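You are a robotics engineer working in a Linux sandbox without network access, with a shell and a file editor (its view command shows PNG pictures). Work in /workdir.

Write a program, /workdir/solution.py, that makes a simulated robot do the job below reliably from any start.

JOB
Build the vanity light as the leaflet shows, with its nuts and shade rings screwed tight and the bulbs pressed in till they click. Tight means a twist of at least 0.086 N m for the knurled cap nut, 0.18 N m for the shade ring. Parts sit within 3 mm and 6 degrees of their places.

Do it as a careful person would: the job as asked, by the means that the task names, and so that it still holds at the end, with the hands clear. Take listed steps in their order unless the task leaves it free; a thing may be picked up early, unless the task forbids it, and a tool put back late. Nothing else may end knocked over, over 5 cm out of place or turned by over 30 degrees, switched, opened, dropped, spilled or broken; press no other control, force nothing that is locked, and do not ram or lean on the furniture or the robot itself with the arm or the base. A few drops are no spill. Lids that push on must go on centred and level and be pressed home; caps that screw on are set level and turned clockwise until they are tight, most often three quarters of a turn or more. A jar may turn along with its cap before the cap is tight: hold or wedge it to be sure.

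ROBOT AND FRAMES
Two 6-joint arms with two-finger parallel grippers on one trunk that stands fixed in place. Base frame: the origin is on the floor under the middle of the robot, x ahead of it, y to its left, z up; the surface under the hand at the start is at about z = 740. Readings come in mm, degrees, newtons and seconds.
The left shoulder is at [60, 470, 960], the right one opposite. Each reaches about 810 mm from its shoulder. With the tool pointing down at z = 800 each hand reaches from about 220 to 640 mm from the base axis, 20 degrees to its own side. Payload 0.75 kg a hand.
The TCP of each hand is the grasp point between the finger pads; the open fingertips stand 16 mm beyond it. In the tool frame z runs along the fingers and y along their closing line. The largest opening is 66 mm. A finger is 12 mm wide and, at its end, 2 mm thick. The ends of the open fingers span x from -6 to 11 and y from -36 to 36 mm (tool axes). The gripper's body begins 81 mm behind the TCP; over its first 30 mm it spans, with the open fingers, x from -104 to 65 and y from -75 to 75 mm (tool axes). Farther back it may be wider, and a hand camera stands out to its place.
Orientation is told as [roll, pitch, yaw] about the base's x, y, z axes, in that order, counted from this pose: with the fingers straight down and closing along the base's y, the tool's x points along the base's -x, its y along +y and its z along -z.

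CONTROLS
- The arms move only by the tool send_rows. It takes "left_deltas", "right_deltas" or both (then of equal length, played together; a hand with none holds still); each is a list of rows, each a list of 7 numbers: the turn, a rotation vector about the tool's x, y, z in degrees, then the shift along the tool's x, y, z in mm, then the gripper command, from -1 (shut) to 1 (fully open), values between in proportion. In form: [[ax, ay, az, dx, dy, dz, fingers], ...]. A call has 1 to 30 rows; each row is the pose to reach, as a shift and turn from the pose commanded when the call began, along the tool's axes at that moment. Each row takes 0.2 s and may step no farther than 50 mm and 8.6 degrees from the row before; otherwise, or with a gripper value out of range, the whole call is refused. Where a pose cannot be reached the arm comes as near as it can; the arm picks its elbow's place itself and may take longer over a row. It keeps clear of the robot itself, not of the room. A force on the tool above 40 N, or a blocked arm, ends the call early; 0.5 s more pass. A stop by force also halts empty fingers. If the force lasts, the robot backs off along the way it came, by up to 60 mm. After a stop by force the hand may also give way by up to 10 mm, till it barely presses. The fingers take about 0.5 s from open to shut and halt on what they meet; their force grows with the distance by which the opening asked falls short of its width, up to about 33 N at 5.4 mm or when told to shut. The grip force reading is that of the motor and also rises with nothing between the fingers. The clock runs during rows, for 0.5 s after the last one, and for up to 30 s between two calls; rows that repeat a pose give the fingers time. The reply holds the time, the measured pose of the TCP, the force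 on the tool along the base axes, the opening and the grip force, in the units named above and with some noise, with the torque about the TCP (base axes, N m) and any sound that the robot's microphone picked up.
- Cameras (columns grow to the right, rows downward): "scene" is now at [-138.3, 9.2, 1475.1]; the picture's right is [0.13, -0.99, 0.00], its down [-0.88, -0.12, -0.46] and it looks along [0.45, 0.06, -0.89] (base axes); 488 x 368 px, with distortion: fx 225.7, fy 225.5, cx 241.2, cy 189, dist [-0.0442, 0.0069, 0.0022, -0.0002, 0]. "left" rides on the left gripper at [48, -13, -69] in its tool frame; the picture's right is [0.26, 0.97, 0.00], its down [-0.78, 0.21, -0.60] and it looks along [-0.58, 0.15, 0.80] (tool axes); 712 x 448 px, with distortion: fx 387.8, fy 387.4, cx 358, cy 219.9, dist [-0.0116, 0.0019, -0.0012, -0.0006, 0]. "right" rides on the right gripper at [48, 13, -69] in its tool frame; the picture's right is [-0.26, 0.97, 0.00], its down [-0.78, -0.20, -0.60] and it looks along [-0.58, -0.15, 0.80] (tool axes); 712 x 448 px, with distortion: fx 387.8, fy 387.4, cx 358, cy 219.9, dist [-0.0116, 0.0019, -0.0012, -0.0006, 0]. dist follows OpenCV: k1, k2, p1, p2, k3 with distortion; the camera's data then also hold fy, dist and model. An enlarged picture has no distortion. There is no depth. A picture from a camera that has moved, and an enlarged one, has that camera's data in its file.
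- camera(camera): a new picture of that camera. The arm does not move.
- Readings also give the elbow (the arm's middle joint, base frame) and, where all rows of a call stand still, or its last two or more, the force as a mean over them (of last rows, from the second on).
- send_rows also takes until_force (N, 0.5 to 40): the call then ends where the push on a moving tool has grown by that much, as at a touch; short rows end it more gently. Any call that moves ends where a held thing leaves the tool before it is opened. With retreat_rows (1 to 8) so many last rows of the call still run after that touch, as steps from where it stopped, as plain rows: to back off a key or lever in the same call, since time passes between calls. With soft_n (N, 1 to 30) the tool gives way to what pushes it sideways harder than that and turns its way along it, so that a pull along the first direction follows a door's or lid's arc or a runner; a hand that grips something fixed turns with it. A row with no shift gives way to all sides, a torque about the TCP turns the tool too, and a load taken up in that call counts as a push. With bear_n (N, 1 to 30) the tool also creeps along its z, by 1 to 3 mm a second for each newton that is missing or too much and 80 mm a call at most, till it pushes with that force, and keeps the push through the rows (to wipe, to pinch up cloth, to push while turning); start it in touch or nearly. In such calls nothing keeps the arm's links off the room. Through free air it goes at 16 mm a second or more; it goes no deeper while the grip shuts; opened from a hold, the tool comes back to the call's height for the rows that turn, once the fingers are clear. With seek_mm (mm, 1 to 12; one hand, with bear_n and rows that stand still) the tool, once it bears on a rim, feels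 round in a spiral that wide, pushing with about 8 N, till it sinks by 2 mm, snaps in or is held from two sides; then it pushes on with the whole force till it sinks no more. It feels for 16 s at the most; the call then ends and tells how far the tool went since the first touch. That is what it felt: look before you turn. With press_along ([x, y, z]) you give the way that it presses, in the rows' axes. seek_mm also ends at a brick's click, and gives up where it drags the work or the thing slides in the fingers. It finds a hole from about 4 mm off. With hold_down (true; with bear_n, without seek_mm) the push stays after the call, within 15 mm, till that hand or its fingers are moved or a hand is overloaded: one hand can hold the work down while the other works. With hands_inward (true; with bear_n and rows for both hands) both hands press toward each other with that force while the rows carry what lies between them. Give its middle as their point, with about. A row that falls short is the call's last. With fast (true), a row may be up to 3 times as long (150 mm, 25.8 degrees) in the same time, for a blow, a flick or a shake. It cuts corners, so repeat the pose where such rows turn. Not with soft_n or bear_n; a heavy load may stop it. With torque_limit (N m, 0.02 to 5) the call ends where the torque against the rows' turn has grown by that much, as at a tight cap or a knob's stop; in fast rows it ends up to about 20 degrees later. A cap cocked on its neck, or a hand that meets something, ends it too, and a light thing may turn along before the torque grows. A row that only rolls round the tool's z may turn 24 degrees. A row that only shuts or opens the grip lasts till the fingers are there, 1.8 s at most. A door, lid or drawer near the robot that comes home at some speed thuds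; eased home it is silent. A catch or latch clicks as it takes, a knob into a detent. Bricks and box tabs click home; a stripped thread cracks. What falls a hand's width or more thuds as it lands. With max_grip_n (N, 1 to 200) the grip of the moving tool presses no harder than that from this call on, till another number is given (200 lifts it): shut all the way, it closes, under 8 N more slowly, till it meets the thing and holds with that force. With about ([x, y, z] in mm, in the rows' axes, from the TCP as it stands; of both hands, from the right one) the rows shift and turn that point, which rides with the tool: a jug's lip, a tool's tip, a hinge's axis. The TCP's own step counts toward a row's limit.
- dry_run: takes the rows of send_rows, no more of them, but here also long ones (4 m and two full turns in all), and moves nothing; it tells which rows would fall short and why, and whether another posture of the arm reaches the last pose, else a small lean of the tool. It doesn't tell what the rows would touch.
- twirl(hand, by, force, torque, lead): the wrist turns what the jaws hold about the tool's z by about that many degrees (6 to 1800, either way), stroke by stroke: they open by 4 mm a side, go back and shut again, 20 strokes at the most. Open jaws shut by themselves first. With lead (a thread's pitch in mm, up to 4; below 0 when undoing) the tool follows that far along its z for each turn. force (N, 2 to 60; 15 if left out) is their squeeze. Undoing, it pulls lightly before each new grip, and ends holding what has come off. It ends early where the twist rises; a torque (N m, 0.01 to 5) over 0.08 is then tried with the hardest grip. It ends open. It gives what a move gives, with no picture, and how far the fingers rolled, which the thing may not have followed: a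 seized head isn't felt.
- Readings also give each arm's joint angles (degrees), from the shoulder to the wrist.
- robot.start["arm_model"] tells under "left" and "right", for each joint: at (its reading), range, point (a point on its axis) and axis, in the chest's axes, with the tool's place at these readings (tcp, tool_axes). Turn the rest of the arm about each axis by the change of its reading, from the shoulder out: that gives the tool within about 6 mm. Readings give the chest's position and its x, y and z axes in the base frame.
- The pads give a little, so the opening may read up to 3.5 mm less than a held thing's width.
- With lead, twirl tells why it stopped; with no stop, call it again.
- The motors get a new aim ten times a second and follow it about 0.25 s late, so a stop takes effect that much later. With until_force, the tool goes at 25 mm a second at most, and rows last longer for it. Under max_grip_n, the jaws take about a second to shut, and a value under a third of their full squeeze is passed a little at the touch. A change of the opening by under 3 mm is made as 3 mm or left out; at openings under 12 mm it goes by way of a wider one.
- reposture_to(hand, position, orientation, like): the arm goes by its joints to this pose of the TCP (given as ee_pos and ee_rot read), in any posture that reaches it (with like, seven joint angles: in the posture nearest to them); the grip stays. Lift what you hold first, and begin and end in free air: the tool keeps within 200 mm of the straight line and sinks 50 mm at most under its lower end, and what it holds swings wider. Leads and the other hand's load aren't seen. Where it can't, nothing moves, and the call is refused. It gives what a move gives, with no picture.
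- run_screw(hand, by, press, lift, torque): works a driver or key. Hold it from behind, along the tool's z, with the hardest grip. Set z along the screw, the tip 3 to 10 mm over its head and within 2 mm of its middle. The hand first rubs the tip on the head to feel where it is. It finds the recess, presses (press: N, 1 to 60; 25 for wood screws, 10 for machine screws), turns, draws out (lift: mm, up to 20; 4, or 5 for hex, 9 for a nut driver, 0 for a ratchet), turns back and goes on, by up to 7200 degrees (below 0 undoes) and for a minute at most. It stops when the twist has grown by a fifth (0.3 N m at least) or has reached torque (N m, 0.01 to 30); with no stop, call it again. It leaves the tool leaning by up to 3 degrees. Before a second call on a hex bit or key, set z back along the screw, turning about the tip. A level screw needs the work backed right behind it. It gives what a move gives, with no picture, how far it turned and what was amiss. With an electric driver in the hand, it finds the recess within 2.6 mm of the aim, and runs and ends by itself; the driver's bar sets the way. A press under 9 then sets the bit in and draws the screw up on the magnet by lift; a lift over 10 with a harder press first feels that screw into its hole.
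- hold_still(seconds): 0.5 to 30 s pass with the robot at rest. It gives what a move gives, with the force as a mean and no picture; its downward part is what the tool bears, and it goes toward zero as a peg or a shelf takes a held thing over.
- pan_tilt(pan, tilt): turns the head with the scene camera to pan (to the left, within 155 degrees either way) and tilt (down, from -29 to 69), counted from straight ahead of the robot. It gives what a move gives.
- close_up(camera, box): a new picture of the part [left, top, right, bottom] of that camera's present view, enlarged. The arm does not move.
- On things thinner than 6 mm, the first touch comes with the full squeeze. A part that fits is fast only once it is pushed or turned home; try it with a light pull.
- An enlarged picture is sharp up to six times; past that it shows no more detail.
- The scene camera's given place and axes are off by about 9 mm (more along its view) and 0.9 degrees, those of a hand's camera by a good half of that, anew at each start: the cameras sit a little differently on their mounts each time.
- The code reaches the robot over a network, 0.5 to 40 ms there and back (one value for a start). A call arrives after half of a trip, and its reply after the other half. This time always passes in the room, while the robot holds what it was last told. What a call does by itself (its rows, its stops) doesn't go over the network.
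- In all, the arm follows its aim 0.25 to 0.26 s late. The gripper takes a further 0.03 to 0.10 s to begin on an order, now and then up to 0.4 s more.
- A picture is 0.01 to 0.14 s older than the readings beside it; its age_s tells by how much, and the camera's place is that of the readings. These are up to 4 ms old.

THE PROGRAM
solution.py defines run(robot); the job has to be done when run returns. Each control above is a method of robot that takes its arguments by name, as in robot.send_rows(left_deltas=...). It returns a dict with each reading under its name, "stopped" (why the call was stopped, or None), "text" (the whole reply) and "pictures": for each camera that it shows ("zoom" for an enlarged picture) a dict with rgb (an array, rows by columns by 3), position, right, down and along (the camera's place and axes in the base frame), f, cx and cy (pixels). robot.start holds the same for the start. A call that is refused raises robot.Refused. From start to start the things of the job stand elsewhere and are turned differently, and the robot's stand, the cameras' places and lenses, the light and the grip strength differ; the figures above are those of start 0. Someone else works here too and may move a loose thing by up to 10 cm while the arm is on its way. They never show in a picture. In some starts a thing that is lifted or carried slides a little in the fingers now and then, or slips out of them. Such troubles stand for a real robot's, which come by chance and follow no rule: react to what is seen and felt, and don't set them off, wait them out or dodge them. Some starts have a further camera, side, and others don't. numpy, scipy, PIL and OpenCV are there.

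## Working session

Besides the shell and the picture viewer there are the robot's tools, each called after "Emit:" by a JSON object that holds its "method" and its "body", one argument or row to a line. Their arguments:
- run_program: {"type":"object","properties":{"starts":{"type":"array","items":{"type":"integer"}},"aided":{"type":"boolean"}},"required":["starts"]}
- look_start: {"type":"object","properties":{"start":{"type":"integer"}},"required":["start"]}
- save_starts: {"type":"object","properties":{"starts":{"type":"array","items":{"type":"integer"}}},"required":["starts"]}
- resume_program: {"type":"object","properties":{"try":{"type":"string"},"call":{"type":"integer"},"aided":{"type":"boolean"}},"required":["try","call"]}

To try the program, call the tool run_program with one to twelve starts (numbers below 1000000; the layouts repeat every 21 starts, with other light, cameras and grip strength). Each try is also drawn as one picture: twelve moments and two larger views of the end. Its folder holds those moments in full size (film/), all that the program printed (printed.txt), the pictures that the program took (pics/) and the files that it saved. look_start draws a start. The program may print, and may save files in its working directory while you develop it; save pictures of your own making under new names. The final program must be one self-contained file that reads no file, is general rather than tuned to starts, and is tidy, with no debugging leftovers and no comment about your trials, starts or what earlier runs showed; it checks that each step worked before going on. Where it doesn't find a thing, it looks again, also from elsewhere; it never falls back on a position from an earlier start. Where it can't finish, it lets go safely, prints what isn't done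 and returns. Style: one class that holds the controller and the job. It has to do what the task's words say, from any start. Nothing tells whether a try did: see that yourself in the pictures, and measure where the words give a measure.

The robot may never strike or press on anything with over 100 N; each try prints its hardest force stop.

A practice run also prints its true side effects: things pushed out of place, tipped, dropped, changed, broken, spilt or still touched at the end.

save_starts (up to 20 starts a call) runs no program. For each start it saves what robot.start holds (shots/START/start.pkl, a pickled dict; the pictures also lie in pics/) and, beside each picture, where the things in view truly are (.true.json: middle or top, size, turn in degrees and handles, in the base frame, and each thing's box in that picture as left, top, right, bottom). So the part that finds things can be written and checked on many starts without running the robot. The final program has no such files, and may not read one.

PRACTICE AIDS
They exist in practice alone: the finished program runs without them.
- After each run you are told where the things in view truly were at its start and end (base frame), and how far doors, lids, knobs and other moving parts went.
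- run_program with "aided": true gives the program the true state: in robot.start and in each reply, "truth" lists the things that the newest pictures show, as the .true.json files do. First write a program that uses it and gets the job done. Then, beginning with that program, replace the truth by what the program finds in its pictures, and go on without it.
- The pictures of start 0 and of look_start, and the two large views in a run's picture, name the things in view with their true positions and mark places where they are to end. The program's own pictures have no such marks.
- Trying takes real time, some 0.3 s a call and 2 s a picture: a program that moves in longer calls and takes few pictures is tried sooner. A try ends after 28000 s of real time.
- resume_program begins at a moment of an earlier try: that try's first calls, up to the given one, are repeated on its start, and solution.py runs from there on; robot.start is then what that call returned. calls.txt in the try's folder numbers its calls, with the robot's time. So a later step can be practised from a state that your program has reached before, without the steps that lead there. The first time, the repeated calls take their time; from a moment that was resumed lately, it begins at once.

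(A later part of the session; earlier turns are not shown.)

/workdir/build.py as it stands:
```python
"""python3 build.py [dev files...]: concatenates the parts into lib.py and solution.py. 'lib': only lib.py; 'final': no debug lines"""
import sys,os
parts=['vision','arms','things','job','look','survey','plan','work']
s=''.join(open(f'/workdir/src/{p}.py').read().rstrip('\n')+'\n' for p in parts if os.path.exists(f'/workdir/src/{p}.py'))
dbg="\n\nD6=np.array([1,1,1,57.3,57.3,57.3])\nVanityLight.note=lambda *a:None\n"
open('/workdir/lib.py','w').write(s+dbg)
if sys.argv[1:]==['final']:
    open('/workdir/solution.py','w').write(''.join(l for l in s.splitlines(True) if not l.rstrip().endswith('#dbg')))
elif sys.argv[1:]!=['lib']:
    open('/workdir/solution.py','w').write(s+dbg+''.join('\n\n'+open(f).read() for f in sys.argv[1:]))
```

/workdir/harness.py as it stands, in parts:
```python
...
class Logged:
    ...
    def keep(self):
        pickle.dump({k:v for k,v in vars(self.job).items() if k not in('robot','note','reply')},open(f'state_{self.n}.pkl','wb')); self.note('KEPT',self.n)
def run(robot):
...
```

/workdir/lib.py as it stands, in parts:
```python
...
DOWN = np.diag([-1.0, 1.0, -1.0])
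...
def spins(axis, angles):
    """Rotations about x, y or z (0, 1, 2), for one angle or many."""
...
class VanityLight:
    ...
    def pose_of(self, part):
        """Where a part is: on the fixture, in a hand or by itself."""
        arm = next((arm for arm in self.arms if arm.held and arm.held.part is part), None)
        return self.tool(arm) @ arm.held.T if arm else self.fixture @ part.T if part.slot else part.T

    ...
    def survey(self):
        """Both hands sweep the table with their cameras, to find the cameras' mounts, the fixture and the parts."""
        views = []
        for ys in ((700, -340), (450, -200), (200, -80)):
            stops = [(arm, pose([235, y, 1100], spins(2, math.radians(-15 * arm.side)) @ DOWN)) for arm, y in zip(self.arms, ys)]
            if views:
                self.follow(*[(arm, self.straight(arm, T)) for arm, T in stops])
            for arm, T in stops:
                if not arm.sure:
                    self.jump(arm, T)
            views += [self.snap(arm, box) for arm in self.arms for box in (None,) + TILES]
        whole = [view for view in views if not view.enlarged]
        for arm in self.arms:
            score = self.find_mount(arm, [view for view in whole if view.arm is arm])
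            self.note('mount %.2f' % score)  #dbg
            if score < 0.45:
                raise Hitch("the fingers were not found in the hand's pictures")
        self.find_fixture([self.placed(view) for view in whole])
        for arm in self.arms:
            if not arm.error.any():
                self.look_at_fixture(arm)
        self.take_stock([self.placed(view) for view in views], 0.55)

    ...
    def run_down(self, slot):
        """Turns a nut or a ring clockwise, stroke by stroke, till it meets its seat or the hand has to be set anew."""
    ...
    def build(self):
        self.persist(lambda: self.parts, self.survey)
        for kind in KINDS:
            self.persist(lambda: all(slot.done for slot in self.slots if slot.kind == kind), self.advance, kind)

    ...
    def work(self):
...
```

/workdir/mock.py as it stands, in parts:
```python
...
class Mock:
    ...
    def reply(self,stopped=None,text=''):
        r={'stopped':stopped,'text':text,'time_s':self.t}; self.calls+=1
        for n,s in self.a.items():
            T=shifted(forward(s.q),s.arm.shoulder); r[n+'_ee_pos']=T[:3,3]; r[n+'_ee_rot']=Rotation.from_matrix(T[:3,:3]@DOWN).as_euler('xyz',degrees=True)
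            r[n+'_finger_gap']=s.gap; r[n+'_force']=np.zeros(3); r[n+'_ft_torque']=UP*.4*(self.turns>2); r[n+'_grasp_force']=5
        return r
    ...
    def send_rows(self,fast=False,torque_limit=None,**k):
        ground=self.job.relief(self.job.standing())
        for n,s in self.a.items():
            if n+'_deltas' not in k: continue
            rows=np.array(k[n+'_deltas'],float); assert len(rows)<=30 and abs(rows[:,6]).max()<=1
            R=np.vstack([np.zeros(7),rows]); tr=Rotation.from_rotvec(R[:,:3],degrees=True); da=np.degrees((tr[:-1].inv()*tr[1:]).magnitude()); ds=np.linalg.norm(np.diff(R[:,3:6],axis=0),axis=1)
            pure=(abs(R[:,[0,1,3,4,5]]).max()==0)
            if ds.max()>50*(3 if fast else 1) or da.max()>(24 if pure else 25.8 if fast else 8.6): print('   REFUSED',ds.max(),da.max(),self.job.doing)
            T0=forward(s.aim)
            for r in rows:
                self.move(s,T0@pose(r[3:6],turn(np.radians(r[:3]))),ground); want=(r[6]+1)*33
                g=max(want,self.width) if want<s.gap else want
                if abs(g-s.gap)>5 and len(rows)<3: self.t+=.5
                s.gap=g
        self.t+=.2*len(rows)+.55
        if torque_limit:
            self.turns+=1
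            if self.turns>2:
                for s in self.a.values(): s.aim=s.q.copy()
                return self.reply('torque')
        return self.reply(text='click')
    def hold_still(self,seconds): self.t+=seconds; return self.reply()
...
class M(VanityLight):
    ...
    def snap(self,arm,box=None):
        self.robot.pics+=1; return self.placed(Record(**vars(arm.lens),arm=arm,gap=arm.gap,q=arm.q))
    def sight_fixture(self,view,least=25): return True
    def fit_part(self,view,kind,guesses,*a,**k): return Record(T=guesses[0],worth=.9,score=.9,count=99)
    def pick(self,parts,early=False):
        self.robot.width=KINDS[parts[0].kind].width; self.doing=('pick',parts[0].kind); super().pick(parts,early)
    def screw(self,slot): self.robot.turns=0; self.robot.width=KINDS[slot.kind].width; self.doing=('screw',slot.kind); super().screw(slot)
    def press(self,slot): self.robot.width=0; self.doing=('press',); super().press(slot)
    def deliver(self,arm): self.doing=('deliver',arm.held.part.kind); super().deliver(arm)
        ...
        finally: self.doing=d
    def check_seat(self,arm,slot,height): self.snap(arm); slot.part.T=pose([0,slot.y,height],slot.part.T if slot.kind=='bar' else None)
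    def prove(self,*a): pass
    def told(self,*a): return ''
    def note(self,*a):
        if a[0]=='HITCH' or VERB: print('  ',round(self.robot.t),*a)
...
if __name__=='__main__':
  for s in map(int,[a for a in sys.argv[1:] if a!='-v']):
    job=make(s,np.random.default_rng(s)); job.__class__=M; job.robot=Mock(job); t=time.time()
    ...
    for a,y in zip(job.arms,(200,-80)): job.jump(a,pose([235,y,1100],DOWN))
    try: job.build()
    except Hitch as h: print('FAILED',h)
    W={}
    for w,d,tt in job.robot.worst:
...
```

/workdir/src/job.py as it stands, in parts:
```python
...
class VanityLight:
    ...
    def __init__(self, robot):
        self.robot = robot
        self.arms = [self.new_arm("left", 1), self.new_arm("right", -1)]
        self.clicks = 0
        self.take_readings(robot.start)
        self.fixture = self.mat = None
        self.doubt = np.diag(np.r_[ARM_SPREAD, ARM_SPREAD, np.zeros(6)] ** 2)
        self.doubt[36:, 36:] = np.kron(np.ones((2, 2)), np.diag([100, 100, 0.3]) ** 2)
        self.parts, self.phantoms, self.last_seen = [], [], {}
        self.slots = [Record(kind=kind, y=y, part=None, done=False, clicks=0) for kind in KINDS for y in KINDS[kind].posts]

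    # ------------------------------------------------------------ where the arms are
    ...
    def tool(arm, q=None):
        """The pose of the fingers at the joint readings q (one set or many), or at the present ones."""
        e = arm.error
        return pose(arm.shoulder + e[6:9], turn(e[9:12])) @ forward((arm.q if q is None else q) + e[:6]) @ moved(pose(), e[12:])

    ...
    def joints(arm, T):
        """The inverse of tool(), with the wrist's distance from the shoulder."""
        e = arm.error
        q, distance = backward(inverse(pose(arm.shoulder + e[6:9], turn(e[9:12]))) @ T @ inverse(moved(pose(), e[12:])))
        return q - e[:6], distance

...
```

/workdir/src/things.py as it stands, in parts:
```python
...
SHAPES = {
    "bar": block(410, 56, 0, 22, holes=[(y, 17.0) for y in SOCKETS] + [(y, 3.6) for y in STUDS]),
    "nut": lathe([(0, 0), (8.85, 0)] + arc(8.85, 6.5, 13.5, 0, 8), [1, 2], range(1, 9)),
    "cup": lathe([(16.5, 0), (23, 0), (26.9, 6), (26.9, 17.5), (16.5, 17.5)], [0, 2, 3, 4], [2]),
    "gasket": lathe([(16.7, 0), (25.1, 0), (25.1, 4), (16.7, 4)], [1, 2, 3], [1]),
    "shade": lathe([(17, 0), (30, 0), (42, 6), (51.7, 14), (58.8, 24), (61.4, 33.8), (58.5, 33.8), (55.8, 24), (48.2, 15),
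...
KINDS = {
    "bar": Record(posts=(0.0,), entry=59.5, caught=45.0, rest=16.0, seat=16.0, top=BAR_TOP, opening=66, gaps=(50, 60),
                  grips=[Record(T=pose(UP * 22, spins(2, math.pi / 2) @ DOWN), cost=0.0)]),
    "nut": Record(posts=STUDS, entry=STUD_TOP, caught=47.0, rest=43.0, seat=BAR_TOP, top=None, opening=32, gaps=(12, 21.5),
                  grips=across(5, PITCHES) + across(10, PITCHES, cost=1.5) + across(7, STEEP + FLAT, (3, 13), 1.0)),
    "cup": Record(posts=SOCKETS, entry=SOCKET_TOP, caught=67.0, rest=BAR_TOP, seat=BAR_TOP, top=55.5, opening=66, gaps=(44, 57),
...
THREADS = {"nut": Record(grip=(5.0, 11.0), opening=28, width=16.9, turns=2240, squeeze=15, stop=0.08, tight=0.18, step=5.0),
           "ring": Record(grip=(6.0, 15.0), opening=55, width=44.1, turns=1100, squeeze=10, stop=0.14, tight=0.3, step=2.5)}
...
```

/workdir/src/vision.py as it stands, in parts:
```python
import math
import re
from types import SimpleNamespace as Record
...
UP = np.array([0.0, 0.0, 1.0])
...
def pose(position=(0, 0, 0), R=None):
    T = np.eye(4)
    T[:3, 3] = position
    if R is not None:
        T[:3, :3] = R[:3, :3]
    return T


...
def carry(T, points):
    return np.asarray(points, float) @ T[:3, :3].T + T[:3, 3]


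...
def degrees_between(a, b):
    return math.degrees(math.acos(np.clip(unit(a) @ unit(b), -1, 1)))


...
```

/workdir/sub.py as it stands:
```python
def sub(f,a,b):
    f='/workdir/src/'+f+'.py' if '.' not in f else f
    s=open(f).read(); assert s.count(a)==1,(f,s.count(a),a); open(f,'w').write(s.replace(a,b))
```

```bash
cd /workdir && python3 - <<'E'
from sub import sub
sub('survey','''        views = []
        for ys in ((700, -340), (450, -200), (200, -80)):
            stops = [(arm, pose([235, y, 1100], spins(2, math.radians(-15 * arm.side)) @ DOWN)) for arm, y in zip(self.arms, ys)]
            if views:
''','''        views, (x, z) = [], next(self.survey_lines)
        for ys in ((700, -340), (450, -200), (200, -80)):
            stops = [(arm, pose([x, y, z], spins(2, math.radians(-15 * arm.side)) @ DOWN)) for arm, y in zip(self.arms, ys)]
            if all(arm.sure for arm in self.arms):
''')
sub('job','''        self.parts, self.phantoms, self.last_seen = [], [], {}
''','''        self.parts, self.phantoms, self.last_seen = [], [], {}
        self.survey_lines = itertools.cycle([(235, 1100), (290, 1060), (250, 1020)])
''')
sub('vision','import math\n','import itertools\nimport math\n')
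sub('mock.py',"return self.reply(text='click')","return self.reply(text='heard: snap')")
sub('mock.py',"self.robot.width=KINDS[parts[0].kind].width;","self.robot.width=np.mean(KINDS[parts[0].kind].gaps);")
sub('mock.py',"""    def screw(self,slot): self.robot.turns=0; self.robot.width=KINDS[slot.kind].width; self.doing=('screw',slot.kind); super().screw(slot)
""","""    def run_down(self,slot): self.robot.turns=0; slot.turned=THREADS[slot.kind].turns-600; self.robot.width=THREADS[slot.kind].width; self.doing=('screw',slot.kind); super().run_down(slot)
    def tighten(self,slot): self.doing=('tighten',slot.kind); super().tighten(slot); self.robot.turns=0
    def push_home(self,slot): self.robot.width=0; self.doing=('push',slot.kind); super().push_home(slot)
""")
sub('mock.py',"""    def check_seat(self,arm,slot,height): self.snap(arm); slot.part.T=pose([0,slot.y,height],slot.part.T if slot.kind=='bar' else None)
""","""    def sight_post(self,view,slot): return Record(score=.9*(slot.kind=='bulb' or '-p' not in sys.argv),worth=.9,height=KINDS[slot.kind].seat)
""")
sub('mock.py',"least=25)","least=25,score=0)")
sub('mock.py',"return Record(T=guesses[0],worth=.9","return Record(T=guesses[0] if len(guesses)%5 or a[1]!=6 else view.tool@view.arm.held.T,worth=.9")
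sub('mock.py',"if a!='-v'","if a[0]!='-'")
sub('mock.py',"""    try: job.build()
    except Hitch as h: print('FAILED',h)
""","""    job.work()
""")
E
cat > d1.py <<'E'
NAMES={'bar':'cover bar','nut':'cap nut','cup':'socket cup','gasket':'gasket','shade':'dish','ring':'shade ring','bulb':'bulb'}
class Dev(VanityLight):
    def told(self,arm,T):
        q,d=self.joints(arm,T); return 'lean %.0f d %.0f q456 %s'%(degrees_between(T[:3,2],-UP),d,np.degrees(q[3:]).round())
    def advance(self,kind):
        self.robot.keep(); super().advance(kind)
    def true(self,kind,T):
        c=carry(T,SHAPES[kind].middle); L=[t for t in self.robot.__dict__.get('truth',[]) if NAMES[kind] in t['name']]
        if L:
            t=min(L,key=lambda t:np.linalg.norm(c-t['centre'])); self.note('      TRUE',t['centre'],'tilt',t['tilt'],'est-true',(c-t['centre']).round(1))
    def sight_post(self,view,slot):
        fit=super().sight_post(view,slot); self.true(slot.kind,fit.T); return fit
    def forget(self,part):
        self.note('FORGET',part.kind,self.pose_of(part)[:3,3]); self.true(part.kind,self.pose_of(part)); super().forget(part)
    def main(self): self.work()
E
cat > run_tail.py <<'E'
E
python3 - <<'E'
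s=open('/workdir/harness.py').read()
s=s.replace("if k not in('robot','note','reply')","if k not in('robot','note','reply','survey_lines')")
open('/workdir/harness.py','w').write(s)
E
rm run_tail.py; python3 build.py lib; (python3 mock.py 0 3 -p > /tmp/m1.txt 2>&1 & python3 mock.py 8 11 -p > /tmp/m2.txt 2>&1; wait); cat /tmp/m1.txt /tmp/m2.txt | cut -c1-400 | tail -30
```

```text
The vanity light is built.
0 robot s 697 calls 421 pics 87 real 20 {('fly', 'deliver', 'bulb'): (-1, 635)}
The vanity light is built.
3 robot s 701 calls 423 pics 85 real 18 {('pick', 'ring'): (-1, 367), ('fly', 'deliver', 'shade'): (3, 424)}
The vanity light is built.
8 robot s 684 calls 417 pics 85 real 19 {('pick', 'ring'): (2, 484)}
The vanity light is built.
11 robot s 628 calls 377 pics 79 real 17 {}
```

```bash
cd /workdir && ls && wc -l src/*
```

```text
G.pkl
__pycache__
alltruth.pkl
an1.py
an10.py
an11.py
an12.py
an13.py
an14.py
an15.py
an15b.py
an16.py
an17.py
an18.py
an19.py
an2.py
an20.py
an21.py
an22.py
an23.py
an24.py
an25.py
an26.py
an3.py
an30.py
an31.py
an32.py
an33.py
an4.py
an40.py
an41.py
an42.py
an5.py
an6.py
an7.py
an8.py
an9.py
build.py
d1.py
dev.py
e9.py
exp1.py
exp2.py
exp3.py
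exp4.py
exp5.py
exp6.py
exp7.py
exp8.py
far.py
fingers.pkl
fric.pkl
g1.py
g2.py
g3.py
harness.py
kin.py
lf.py
lf2.py
lg.py
lib.py
m1.png
m2.png
m3.png
mock.py
models.py
mont.py
nt.sh
old
p1.py
pics
pl1.py
pl2.py
poses.pkl
poses2.pkl
rp.py
runs
shots
solution.py
src
start0
sub.py
sv.py
sv2.py
sv3.py
sv4.py
sv5.py
sv6.py
sv7.py
t1.py
t2.py
t3.py
tr.py
truths.py
      0 src/__pycache__
    110 src/arms.py
    257 src/job.py
    145 src/look.py
    179 src/plan.py
    202 src/survey.py
    160 src/things.py
    371 src/vision.py
    368 src/work.py
   1792 totalwc: src/__pycache__: Is a directory
```

```bash
cd /workdir && cat src/vision.py src/arms.py
```

```text
import itertools
import math
import re
from types import SimpleNamespace as Record

import cv2
import numpy as np
from scipy.spatial import ConvexHull
from scipy.spatial.transform import Rotation

UP = np.array([0.0, 0.0, 1.0])


# ---------------------------------------------------------------- poses (4 x 4, mm and radians)

def unit(v):
    v = np.asarray(v, float)
    return v / np.maximum(np.linalg.norm(v, axis=-1, keepdims=True), 1e-12)


def turn(rotvec):
    return cv2.Rodrigues(np.asarray(rotvec, float))[0]


def rotvec(R):
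    return Rotation.from_matrix(R[:3, :3]).as_rotvec()


def pose(position=(0, 0, 0), R=None):
    T = np.eye(4)
    T[:3, 3] = position
    if R is not None:
        T[:3, :3] = R[:3, :3]
    return T


def inverse(T):
    return np.linalg.inv(T)


def carry(T, points):
    return np.asarray(points, float) @ T[:3, :3].T + T[:3, 3]


def shifted(T, by):
    return pose(T[:3, 3] + by, T)


def swing(a, b):
    """The smallest rotation that takes direction a to direction b."""
    a, b = unit(a), unit(b)
    axis = np.cross(a, b)
    if np.linalg.norm(axis) < 1e-9 and a @ b < 0:
        axis = np.cross(a, np.eye(3)[np.argmin(abs(a))])
        return turn(unit(axis) * math.pi)
    return turn(unit(axis) * math.atan2(np.linalg.norm(axis), a @ b))


def degrees_between(a, b):
    return math.degrees(math.acos(np.clip(unit(a) @ unit(b), -1, 1)))


def difference(A, B):
    """Shift and rotation vector from pose B to pose A, in their common frame."""
    return np.r_[A[:3, 3] - B[:3, 3], rotvec(A[:3, :3] @ B[:3, :3].T)]


def moved(T, step):
    """The inverse of difference: T shifted, and turned about its own origin."""
    return pose(T[:3, 3] + step[:3], turn(step[3:]) @ T[:3, :3])


def lever(arm):
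    """Takes a shift and turn at one point to the shift and turn at another, arm away from it."""
    B = np.eye(6)
    B[:3, 3:] = np.cross(np.eye(3), arm).T
    return B


def too_long(rows):
    """Whether any of these rows steps farther than a plain row may."""
    rows = np.vstack([np.zeros(7), rows])
    turns = Rotation.from_rotvec(rows[:, :3], degrees=True)
    return (np.linalg.norm(np.diff(rows[:, 3:6], axis=0), axis=1).max() > 49.5
            or np.degrees((turns[:-1].inv() * turns[1:]).magnitude()).max() > 8.5)


# ---------------------------------------------------------------- shapes

def lathe(profile, rims, walls, balls=()):
    """A solid of revolution about z. The profile (r, z) runs anticlockwise; rims lists the corners that show
    as edges, walls the segments whose outline shows, balls the heights and radii of its spheres."""
    P = np.array(profile, float)
    D = np.roll(P, -1, 0) - P
    N = unit(np.c_[D[:, 1], -D[:, 0]])
    return Record(kind="lathe", P=P, D=D, N=N, rims=list(rims), walls=list(walls), balls=list(balls),
                  middle=np.array([0, 0, (P[:, 1].min() + P[:, 1].max()) / 2]),
                  size=math.hypot(P[:, 0].max(), np.ptp(P[:, 1]) / 2))


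def block(length, width, low, high, holes=(), feet=True):
    """A box along y, with round holes (y, radius) in its top."""
    x, y = width / 2, length / 2
    ring = [(-x, -y), (x, -y), (x, y), (-x, y)]
    lines = []
    for a, b in zip(ring, ring[1:] + ring[:1]):
        lines += [((*a, high), (*b, high)), ((*a, low), (*a, high))]
        if feet:
            lines.append(((*a, low), (*b, low)))
    return Record(kind="block", lines=np.array(lines, float), holes=list(holes), top=high,
                  normals=np.r_[np.eye(3), -np.eye(3)], offsets=np.array([x, y, high, x, y, -low]),
                  middle=np.array([0, 0, (low + high) / 2]), size=math.hypot(x, y, (high - low) / 2))


def hull(corners, lines=()):
    """A convex solid; lines are the pairs of corners whose edge shows."""
    corners = np.array(corners, float)
    faces = np.unique(ConvexHull(corners).equations.round(6), axis=0)
    middle = (corners.min(0) + corners.max(0)) / 2
    return Record(kind="block", lines=corners[np.array(lines, int).reshape(-1, 2)], holes=[], normals=faces[:, :3],
                  offsets=-faces[:, 3], middle=middle, size=np.linalg.norm(corners - middle, axis=1).max())


def circle(radius, step):
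    a = np.linspace(0, 2 * math.pi, int(np.clip(2 * math.pi * radius / step, 12, 120)), endpoint=False)
    return np.c_[np.cos(a), np.sin(a), 0 * a], np.c_[-np.sin(a), np.cos(a), 0 * a]


def outline(shape, eye, step):
    """Points on a shape's edges as seen from eye: places, tangents and the way out of the solid."""
    found = []
    if shape.kind == "block":
        for a, b in shape.lines:
            n = max(int(np.linalg.norm(b - a) / (1.5 * step)), 1)
            X = a + (b - a) * ((np.arange(n) + 0.5) / n)[:, None]
            found.append((X, np.tile(unit(b - a), (n, 1)), 0 * X))
        for y, radius in shape.holes:
            out, along = circle(radius, step)
            found.append((out * radius + [0, y, shape.top], along, 0 * out))
    else:
        for i in shape.rims:
            (r, z), n = shape.P[i], unit(shape.N[i] + shape.N[i - 1])
            out, along = circle(r, step)
            found.append((out * r + [0, 0, z], along, out * n[0] + UP * n[1]))
        for z, radius in shape.balls:
            sine, R = radius / max(np.linalg.norm(eye - UP * z), radius), swing(UP, eye - UP * z)
            out, along = circle(radius, step)
            out = (out * math.sqrt(1 - sine ** 2) + UP * sine) @ R.T
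            found.append((UP * z + out * radius, along @ R.T, out))
        reach, bearing = math.hypot(eye[0], eye[1]), math.atan2(eye[1], eye[0])
        for i in shape.walls:
            n = max(int(round(np.linalg.norm(shape.D[i]) / step)), 1)
            r, z = (shape.P[i] + shape.D[i] * ((np.arange(n) + 0.5) / n)[:, None]).T
            nr, nz = shape.N[i]
            c = (nr * r - nz * (eye[2] - z)) / (nr * reach + 1e-9)
            r, z, c = (v[abs(c) < 0.97] for v in (r, z, c))
            for side in (1, -1):
                a = bearing + side * np.arccos(c)
                out = np.c_[np.cos(a), np.sin(a), 0 * a]
                X, N = out * r[:, None] + UP * z[:, None], out * nr + UP * nz
                found.append((X, unit(np.cross(N, eye - X)), N))
    return [np.concatenate(v) for v in zip(*found)] if found else [np.zeros((0, 3))] * 3


def hides(shape, points, eye):
    """Which points the shape hides from eye (all in the shape's frame)."""
    hidden = np.zeros(len(points), bool)
    rays = unit(eye - points)
    to = shape.middle - points
    along = np.maximum((to * rays).sum(1), 0)
    near = np.linalg.norm(to - rays * along[:, None], axis=1) < shape.size + 1
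    X, V = points[near], rays[near]
    if shape.kind == "block":
        rate = V @ shape.normals.T
        t = (shape.offsets - 0.3 - X @ shape.normals.T) / np.where(abs(rate) < 1e-9, 1e-9, rate)
        hidden[near] = np.where(rate < 0, t, 0).max(1, initial=0) < np.where(rate >= 0, t, 1e9).min(1, initial=1e9)
        return hidden
    r0, z0 = shape.P.T
    dr, dz = shape.D.T
    dz = np.where(abs(dz) < 1e-3, 1e-3, dz)
    s0, s1 = (X[:, 2:] - z0) / dz, V[:, 2:] / dz
    p, q = r0 + dr * s0, dr * s1
    a = (V[:, :2] ** 2).sum(1)[:, None] - q * q
    b = (X[:, :2] * V[:, :2]).sum(1)[:, None] - p * q
    root = b * b - a * ((X[:, :2] ** 2).sum(1)[:, None] - p * p)
    for sign in (1, -1):
        t = (sign * np.sqrt(abs(root)) - b) / np.where(abs(a) < 1e-12, 1e-12, a)
        s = s0 + s1 * t
        hidden[near] |= ((root > 0) & (t > 0) & (s >= 0) & (s <= 1)).any(1)
    return hidden


# ---------------------------------------------------------------- pictures

def smoothed(rgb):
    return cv2.GaussianBlur(np.log(rgb.astype(np.float32) + 25), (0, 0), 0.8)


def view_of(picture):
    """A picture made ready for edge finding. T is the camera's pose: x right, y down, z along."""
    u, _, vt = np.linalg.svd(np.array([picture[k] for k in ("right", "down", "along")], float).T)
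    rgb = np.asarray(picture["rgb"])
    return Record(T=pose(picture["position"], u @ vt), rgb=rgb, image=smoothed(rgb), size=np.array(rgb.shape[1::-1]),
                  f=np.array([picture["f"], picture.get("fy", picture["f"])], float),
                  c=np.array([picture["cx"], picture["cy"]], float),
                  dist=np.array(picture.get("dist", np.zeros(5)), float))


def pixels(view, X):
    """Where points given in the camera's frame show in the picture."""
    depth = np.maximum(X[..., 2], 1e-3)
    x, y = np.clip(X[..., 0] / depth, -2, 2), np.clip(X[..., 1] / depth, -2, 2)
    k1, k2, p1, p2, k3 = view.dist
    s = x * x + y * y
    k = 1 + s * (k1 + s * (k2 + s * k3))
    return np.stack([x * k + 2 * p1 * x * y + p2 * (s + 2 * x * x),
                     y * k + 2 * p2 * x * y + p1 * (s + 2 * y * y)], -1) * view.f + view.c


def project(view, X):
    return pixels(view, carry(inverse(view.T), X))


def on_level(view, uv, z):
    """Where the rays through pixels meet the level z."""
    K = np.array([[view.f[0], 0, view.c[0]], [0, view.f[1], view.c[1]], [0, 0, 1]])
    xy = cv2.undistortPoints(np.asarray(uv, float).reshape(-1, 1, 2), K, view.dist)[:, 0]
    rays = np.c_[xy, np.ones(len(xy))] @ view.T[:3, :3].T
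    return (view.T[:3, 3] + rays * ((z - view.T[2, 3]) / rays[:, 2:])).reshape(np.shape(uv)[:-1] + (3,))


def sample(image, uv):
    uv = np.asarray(uv, np.float32)
    flat = uv.reshape(-1, uv.shape[-2], 2)
    values = [cv2.remap(image, part, None, cv2.INTER_LINEAR, borderMode=cv2.BORDER_REPLICATE)
              for part in np.array_split(flat, len(flat) // 30000 + 1)]
    return np.concatenate(values).reshape(uv.shape[:-1] + image.shape[2:])


def edges_of(view, solids, screens=(), spacing=5.0):
    """The visible edge points of solids, a list of (shape, pose), with their pixels and normals there."""
    eye, found = view.T[:3, 3], []
    for shape, T in solids:
        own = carry(inverse(T), eye)
        distance = max(np.linalg.norm(own - shape.middle) - 0.5 * min(shape.size, 100), 40)
        X, along, out = outline(shape, own, spacing * distance / view.f[0])
        found.append((carry(T, X), along @ T[:3, :3].T, out @ T[:3, :3].T))
    X, along, out = (np.concatenate(v) for v in zip(*found))
    owner = np.repeat(np.arange(len(found)), [len(points) for points, _, _ in found])
    C = carry(inverse(view.T), X)
    uv = pixels(view, C)
    keep = (C[:, 2] > 20) & (uv > 4).all(1) & (uv < view.size - 5).all(1)
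    for shape, T in list(solids) + list(screens):
        back = inverse(T)
        keep[keep] = ~hides(shape, carry(back, (X + 0.4 * out)[keep]), carry(back, eye))
    X, uv = X[keep], uv[keep]
    tangent = unit(project(view, X + 0.1 * along[keep]) - uv)
    return Record(X=X, uv=uv, normal=np.c_[-tangent[:, 1], tangent[:, 0]], tangent=tangent, owner=owner[keep])


def edge_strength(view, edges, reach):
    """The picture's contrast across each edge point, at each whole pixel up to reach to both sides."""
    steps = np.arange(-reach - 1, reach + 2)[None, :, None]
    line = edges.uv[:, None] + steps * edges.normal[:, None]
    colour = sum(sample(view.image, line + k * edges.tangent[:, None]) for k in (-1.5, 0, 1.5)) / 3
    return np.sqrt((((colour[:, 2:] - colour[:, :-2]) / 2) ** 2).mean(-1))


def edge_peaks(view, edges, reach):
    """For each edge point, the offsets (pixels) of the picture's edges near it and their worth (0 to 1)."""
    s = edge_strength(view, edges, reach + 1)
    left, mid, right = s[:, :-2], s[:, 1:-1], s[:, 2:]
    offset = np.arange(-reach, reach + 1) + np.clip((right - left) / (2 * np.maximum(2 * mid - left - right, 1e-9)), -0.5, 0.5)
    worth = mid ** 2 / (mid ** 2 + 0.025 ** 2) * ((mid >= left) & (mid > right) & (mid > 0.008))
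    return offset, worth


def normal_rows(view, edges, origin):
    """How each edge point moves across its edge (pixels) as its body shifts, or turns about origin."""
    C = carry(inverse(view.T), edges.X)
    n = edges.normal * view.f
    g = np.c_[n, -(n * C[:, :2]).sum(1) / C[:, 2]] / C[:, 2:] @ view.T[:3, :3].T
    return np.c_[g, np.cross(edges.X - origin, g)]


def fit_body(views, solids, T, spread, screens=(), reaches=(10, 6, 3, 2), prior=None, trust=None):
    """Moves a body (solids posed in its frame, now at T) till its edges lie on those of the pictures.
    spread is the 6 x 6 covariance of the prior pose, in the terms of difference(). trust weighs the solids."""
    prior = T if prior is None else prior
    trust = np.ones(len(solids)) if trust is None else trust
    stiffness = np.linalg.inv(spread)
    result = Record(T=T, score=0.0, count=0, information=np.zeros((6, 6)))
    for reach in reaches:
        found = []
        for view in views:
            edges = edges_of(view, [(s, T @ P) for s, P in solids], list(screens) + getattr(view, "screens", []))
            if len(edges.X):
                found.append((normal_rows(view, edges, T[:3, 3]), *edge_peaks(view, edges, reach + 2), trust[edges.owner]))
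        if sum(len(rows) for rows, *_ in found) < 8:
            return Record(T=T, score=0.0, count=0, information=np.zeros((6, 6)))
        J, offset, worth, trusted = (np.concatenate(v) for v in zip(*found))
        known, step = difference(T, prior), np.zeros(6)
        for width in np.geomspace(reach * 0.6, max(reach * 0.25, 0.7), 5):
            miss = offset - (J @ step)[:, None]
            vote = worth * np.exp(-0.5 * (miss / width) ** 2)
            total = vote.sum(1)
            target = (vote * offset).sum(1) / np.maximum(total, 1e-9)
            weight = trusted * total / (total + 0.15) * np.minimum(total + 0.2, 1) / (2.0 * max(width, 1))
            information = J.T @ (J * weight[:, None])
            step = np.linalg.solve(information + stiffness, J.T @ (weight * target) - stiffness @ known)
        T = moved(T, step)
        miss = offset - (J @ step)[:, None]
        result = Record(T=T, score=float((worth * np.exp(-0.5 * (miss / 1.0) ** 2)).max(1).mean()), count=len(J),
                        information=information)
    return result


def spread_of(shift, degrees):
    return np.diag(np.r_[np.broadcast_to(shift, 3), np.radians(np.broadcast_to(degrees, 3))] ** 2)


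def edge_maps(image, slack):
    """For each of eight directions, how clearly an edge with that normal passes within slack pixels."""
    gx, gy = (cv2.Sobel(image, cv2.CV_32F, i, 1 - i, ksize=3, scale=1 / 8) for i in (1, 0))
    xx, xy, yy = ((a * b).mean(-1) for a, b in ((gx, gx), (gx, gy), (gy, gy)))
    total, maps = xx + yy + 1e-9, []
    disc = cv2.getStructuringElement(cv2.MORPH_ELLIPSE, (2 * slack + 1,) * 2)
    for a in np.arange(8) * math.pi / 8:
        c, s = np.float32(math.cos(a)), np.float32(math.sin(a))
        across = c * c * xx + 2 * c * s * xy + s * s * yy
        clear = across / (across + np.float32(0.03 ** 2)) * (across / total) ** 4
        maps.append(cv2.GaussianBlur(cv2.dilate(clear, disc), (0, 0), 0.5 + 0.5 * slack))
    return np.array(maps)


def direction_bins(normals):
    return np.round(np.arctan2(normals[:, 1], normals[:, 0]) / (math.pi / 8)).astype(int) % 8


def best_places(score, count, apart, least=0.0):
    """The (row, column) of the highest peaks of a score map."""
    score, found = score.copy(), []
    for _ in range(count):
        row, column = np.unravel_index(np.argmax(score), score.shape)
        if score[row, column] <= least:
            break
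        found.append((row, column))
        score[max(row - apart, 0):row + apart + 1, max(column - apart, 0):column + apart + 1] = -1
    return found


def view_maps(view):
    """The edge maps of a view, at half its size."""
    if not hasattr(view, "maps"):
        view.maps = edge_maps(cv2.resize(view.image, None, fx=0.5, fy=0.5, interpolation=cv2.INTER_AREA), 1)
    return view.maps


def scored_shifts(view, edges, radius, count):
    """The shifts in the picture, up to radius pixels, under which the edge points fit it best, with their scores."""
    r = int(radius / 2) + 1
    corners = np.round(edges.uv / 2 - 0.25).astype(int) - r
    low, high = corners.min(0), corners.max(0) + 2 * r + 1
    maps = view_maps(view)[:, max(low[1], 0):high[1], max(low[0], 0):high[0]]
    before = np.maximum(-low, 0)
    maps = np.pad(maps, [(0, 0), *zip(before[::-1], (high - low - before)[::-1] - maps.shape[1:])], constant_values=0.25)
    score = np.zeros((2 * r + 1,) * 2, np.float32)
    for k, (u, v) in zip(direction_bins(edges.normal), corners - low):
        score += maps[k, v:v + 2 * r + 1, u:u + 2 * r + 1]
    return [(score[row, column] / len(edges.uv), 2.0 * np.array([column - r, row - r]))
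            for row, column in best_places(score, count, 4)]


# ---------------------------------------------------------------- the arms

DOWN = np.diag([-1.0, 1.0, -1.0])
UPPER_ARM, ELBOW_OFFSET, FOREARM, HAND = 300.0, 60.0, 300.0, 199.7
LIMITS = np.radians([[-170, -100, 8, -120, 11, -170], [170, 68.5, 165, 120, 122, 170]])
REACH = 597.0
LEAST_STEP = np.radians([0.05, 0.15, 0.15, 0.05, 0.05, 0.1])
OPENING, FINGERTIP = 66.0, 16.0
# What is unknown about an arm: its joints' zeros, the place of its foot, and that of its fingers.
ARM_SPREAD = np.r_[np.radians([1.0, 1.0, 1.0, 2.5, 2.0, 2.0]), [5, 3, 1], np.radians([0.25] * 3),
                   [0.7, 0.4, 0.8], np.radians([0.3] * 3)]


def spins(axis, angles):
    """Rotations about x, y or z (0, 1, 2), for one angle or many."""
    i, j = (axis + 1) % 3, (axis + 2) % 3
    R = np.zeros(np.shape(angles) + (3, 3))
    R[..., axis, axis] = 1
    R[..., i, i] = R[..., j, j] = np.cos(angles)
    R[..., j, i] = np.sin(angles)
    R[..., i, j] = -R[..., j, i]
    return R


def forward(q):
    """The tool's pose, counted from the shoulder, for one set of joint angles or many."""
    upper = spins(2, q[..., 0]) @ spins(1, q[..., 1])
    fore = upper @ spins(1, q[..., 2])
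    T = np.tile(np.eye(4), q.shape[:-1] + (1, 1))
    T[..., :3, :3] = fore @ spins(2, q[..., 3]) @ spins(1, q[..., 4]) @ spins(2, q[..., 5])
    T[..., :3, 3] = upper @ [ELBOW_OFFSET, 0, UPPER_ARM] + FOREARM * fore[..., 2] + HAND * T[..., :3, 2]
    return T


def jacobian(q):
    """How the tool shifts and turns with each joint."""
    frames, R = [], np.eye(3)
    for axis, angle in zip((2, 1, 1, 2, 1, 2), q):
        R = R @ spins(axis, angle)
        frames.append(R)
    elbow = frames[1] @ [ELBOW_OFFSET, 0, UPPER_ARM]
    wrist = elbow + frames[2][:, 2] * FOREARM
    axes = np.array([frame[:, axis] for frame, axis in zip(frames, (2, 1, 1, 2, 1, 2))])
    levers = wrist + R[:, 2] * HAND - np.array([0 * wrist, 0 * wrist, elbow, wrist, wrist, wrist])
    return np.vstack([np.cross(axes, levers).T, axes.T])


def backward(T):
    """The joint angles for one tool pose or many, and the wrist's distance from the shoulder."""
    wrist = T[..., :3, 3] - HAND * T[..., :3, 2]
    distance = np.linalg.norm(wrist, axis=-1)
    upper, lean = math.hypot(UPPER_ARM, ELBOW_OFFSET), math.atan2(ELBOW_OFFSET, UPPER_ARM)
    bend = np.arccos(np.clip((distance ** 2 - upper ** 2 - FOREARM ** 2) / (2 * upper * FOREARM), -1, 0.995))
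    waist = np.arctan2(wrist[..., 1], wrist[..., 0])
    shoulder = np.arccos(wrist[..., 2] / distance) - np.arctan2(FOREARM * np.sin(bend), upper + FOREARM * np.cos(bend))
    R = np.swapaxes(spins(2, waist) @ spins(1, shoulder + bend), -1, -2) @ T[..., :3, :3]
    return np.stack([waist, shoulder - lean, bend + lean, np.arctan2(R[..., 1, 2], R[..., 0, 2]),
                     np.arccos(np.clip(R[..., 2, 2], -1, 1)), np.arctan2(R[..., 2, 1], -R[..., 2, 0])], -1), distance


def friction(q):
    """How far each joint's command leads it while it turns down (first row) or up (second row)."""
    reach = np.hypot(*forward(q)[:2, 3]) / 460
    return np.radians([[-0.17, -0.25 - 2.2 * reach, -0.8, -0.2, -0.35, -0.25], [0.17, -0.35 * reach, 0.2, 0.2, 0.28, 0.25]])


def camera_mount(side):
    """The hand camera's pose in the tool's frame, as drawn."""
    along = unit([-0.5777, 0.153 * side, 0.8018])
    right = unit(np.cross(along, UP))
    return pose([48, -13 * side, -69], np.c_[right, np.cross(along, right), along])


def fingers(gap, grown=0.0):
    """The ends of both fingers as solids in the tool's frame."""
    solids = []
    for side in (-1, 1):
        corners = [(x + grown * np.sign(x - 4), side * (gap / 2 + y), z)
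                   for z, xs, ys in ((16.0 + grown, (9.2, -0.8), (-grown, 1.65 + grown)),
                                     (-29.0, (18.2, -16.5), (4.4 - grown, 21.6 + grown))) for y in ys for x in xs]
        solids.append(hull(corners, [(0, 1), (2, 6), (1, 5), (0, 4), (0, 2)]))
    return solids


def finger_screens(gap):
    """Solids that cover all of the fingers that the hand's camera sees."""
    roots = [hull([(x, side * (gap / 2 + y), z) for y in (3.5, 26)
                   for x, z in ((19, -29), (-18, -29), (32, -45), (32, -70), (-33, -70))]) for side in (-1, 1)]
    return fingers(gap, 0.8) + roots


def finger_points(gap):
    """Points along the edges of both fingers, in the tool's frame."""
    tip, knuckle, root = ([(x, gap / 2 + y, z) for x in xs for y in ys] for xs, ys, z in (
        ((-0.8, 9.2), (0, 1.65), 16), ((-16.5, 18.2), (4.4, 21.6), -29), ((-33, 32), (4.4, 26), -70)))
    points = np.r_[np.linspace(tip, knuckle, 6), np.linspace(knuckle, root, 3)[1:]].reshape(-1, 3)
    return np.r_[points, points * [1, -1, 1]]


def box_points(xs, ys, zs, step):
    """A grid of points that fills a box."""
    spans = [np.linspace(low, high, math.ceil((high - low) / step) + 1) for low, high in (xs, ys, zs)]
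    return np.stack(np.meshgrid(*spans, indexing="ij"), -1).reshape(-1, 3)


# The finger rail, the camera, the motor's housing and the wrist.
BODY = np.r_[box_points((-22, 22), (-75, 75), (-106, -81), 25), box_points((38, 63), (-24, 24), (-113, -63), 25),
             box_points((-104, -54), (-25, 25), (-148, -98), 25), box_points((-35, 35), (-35, 35), (-200, -130), 35)]
```

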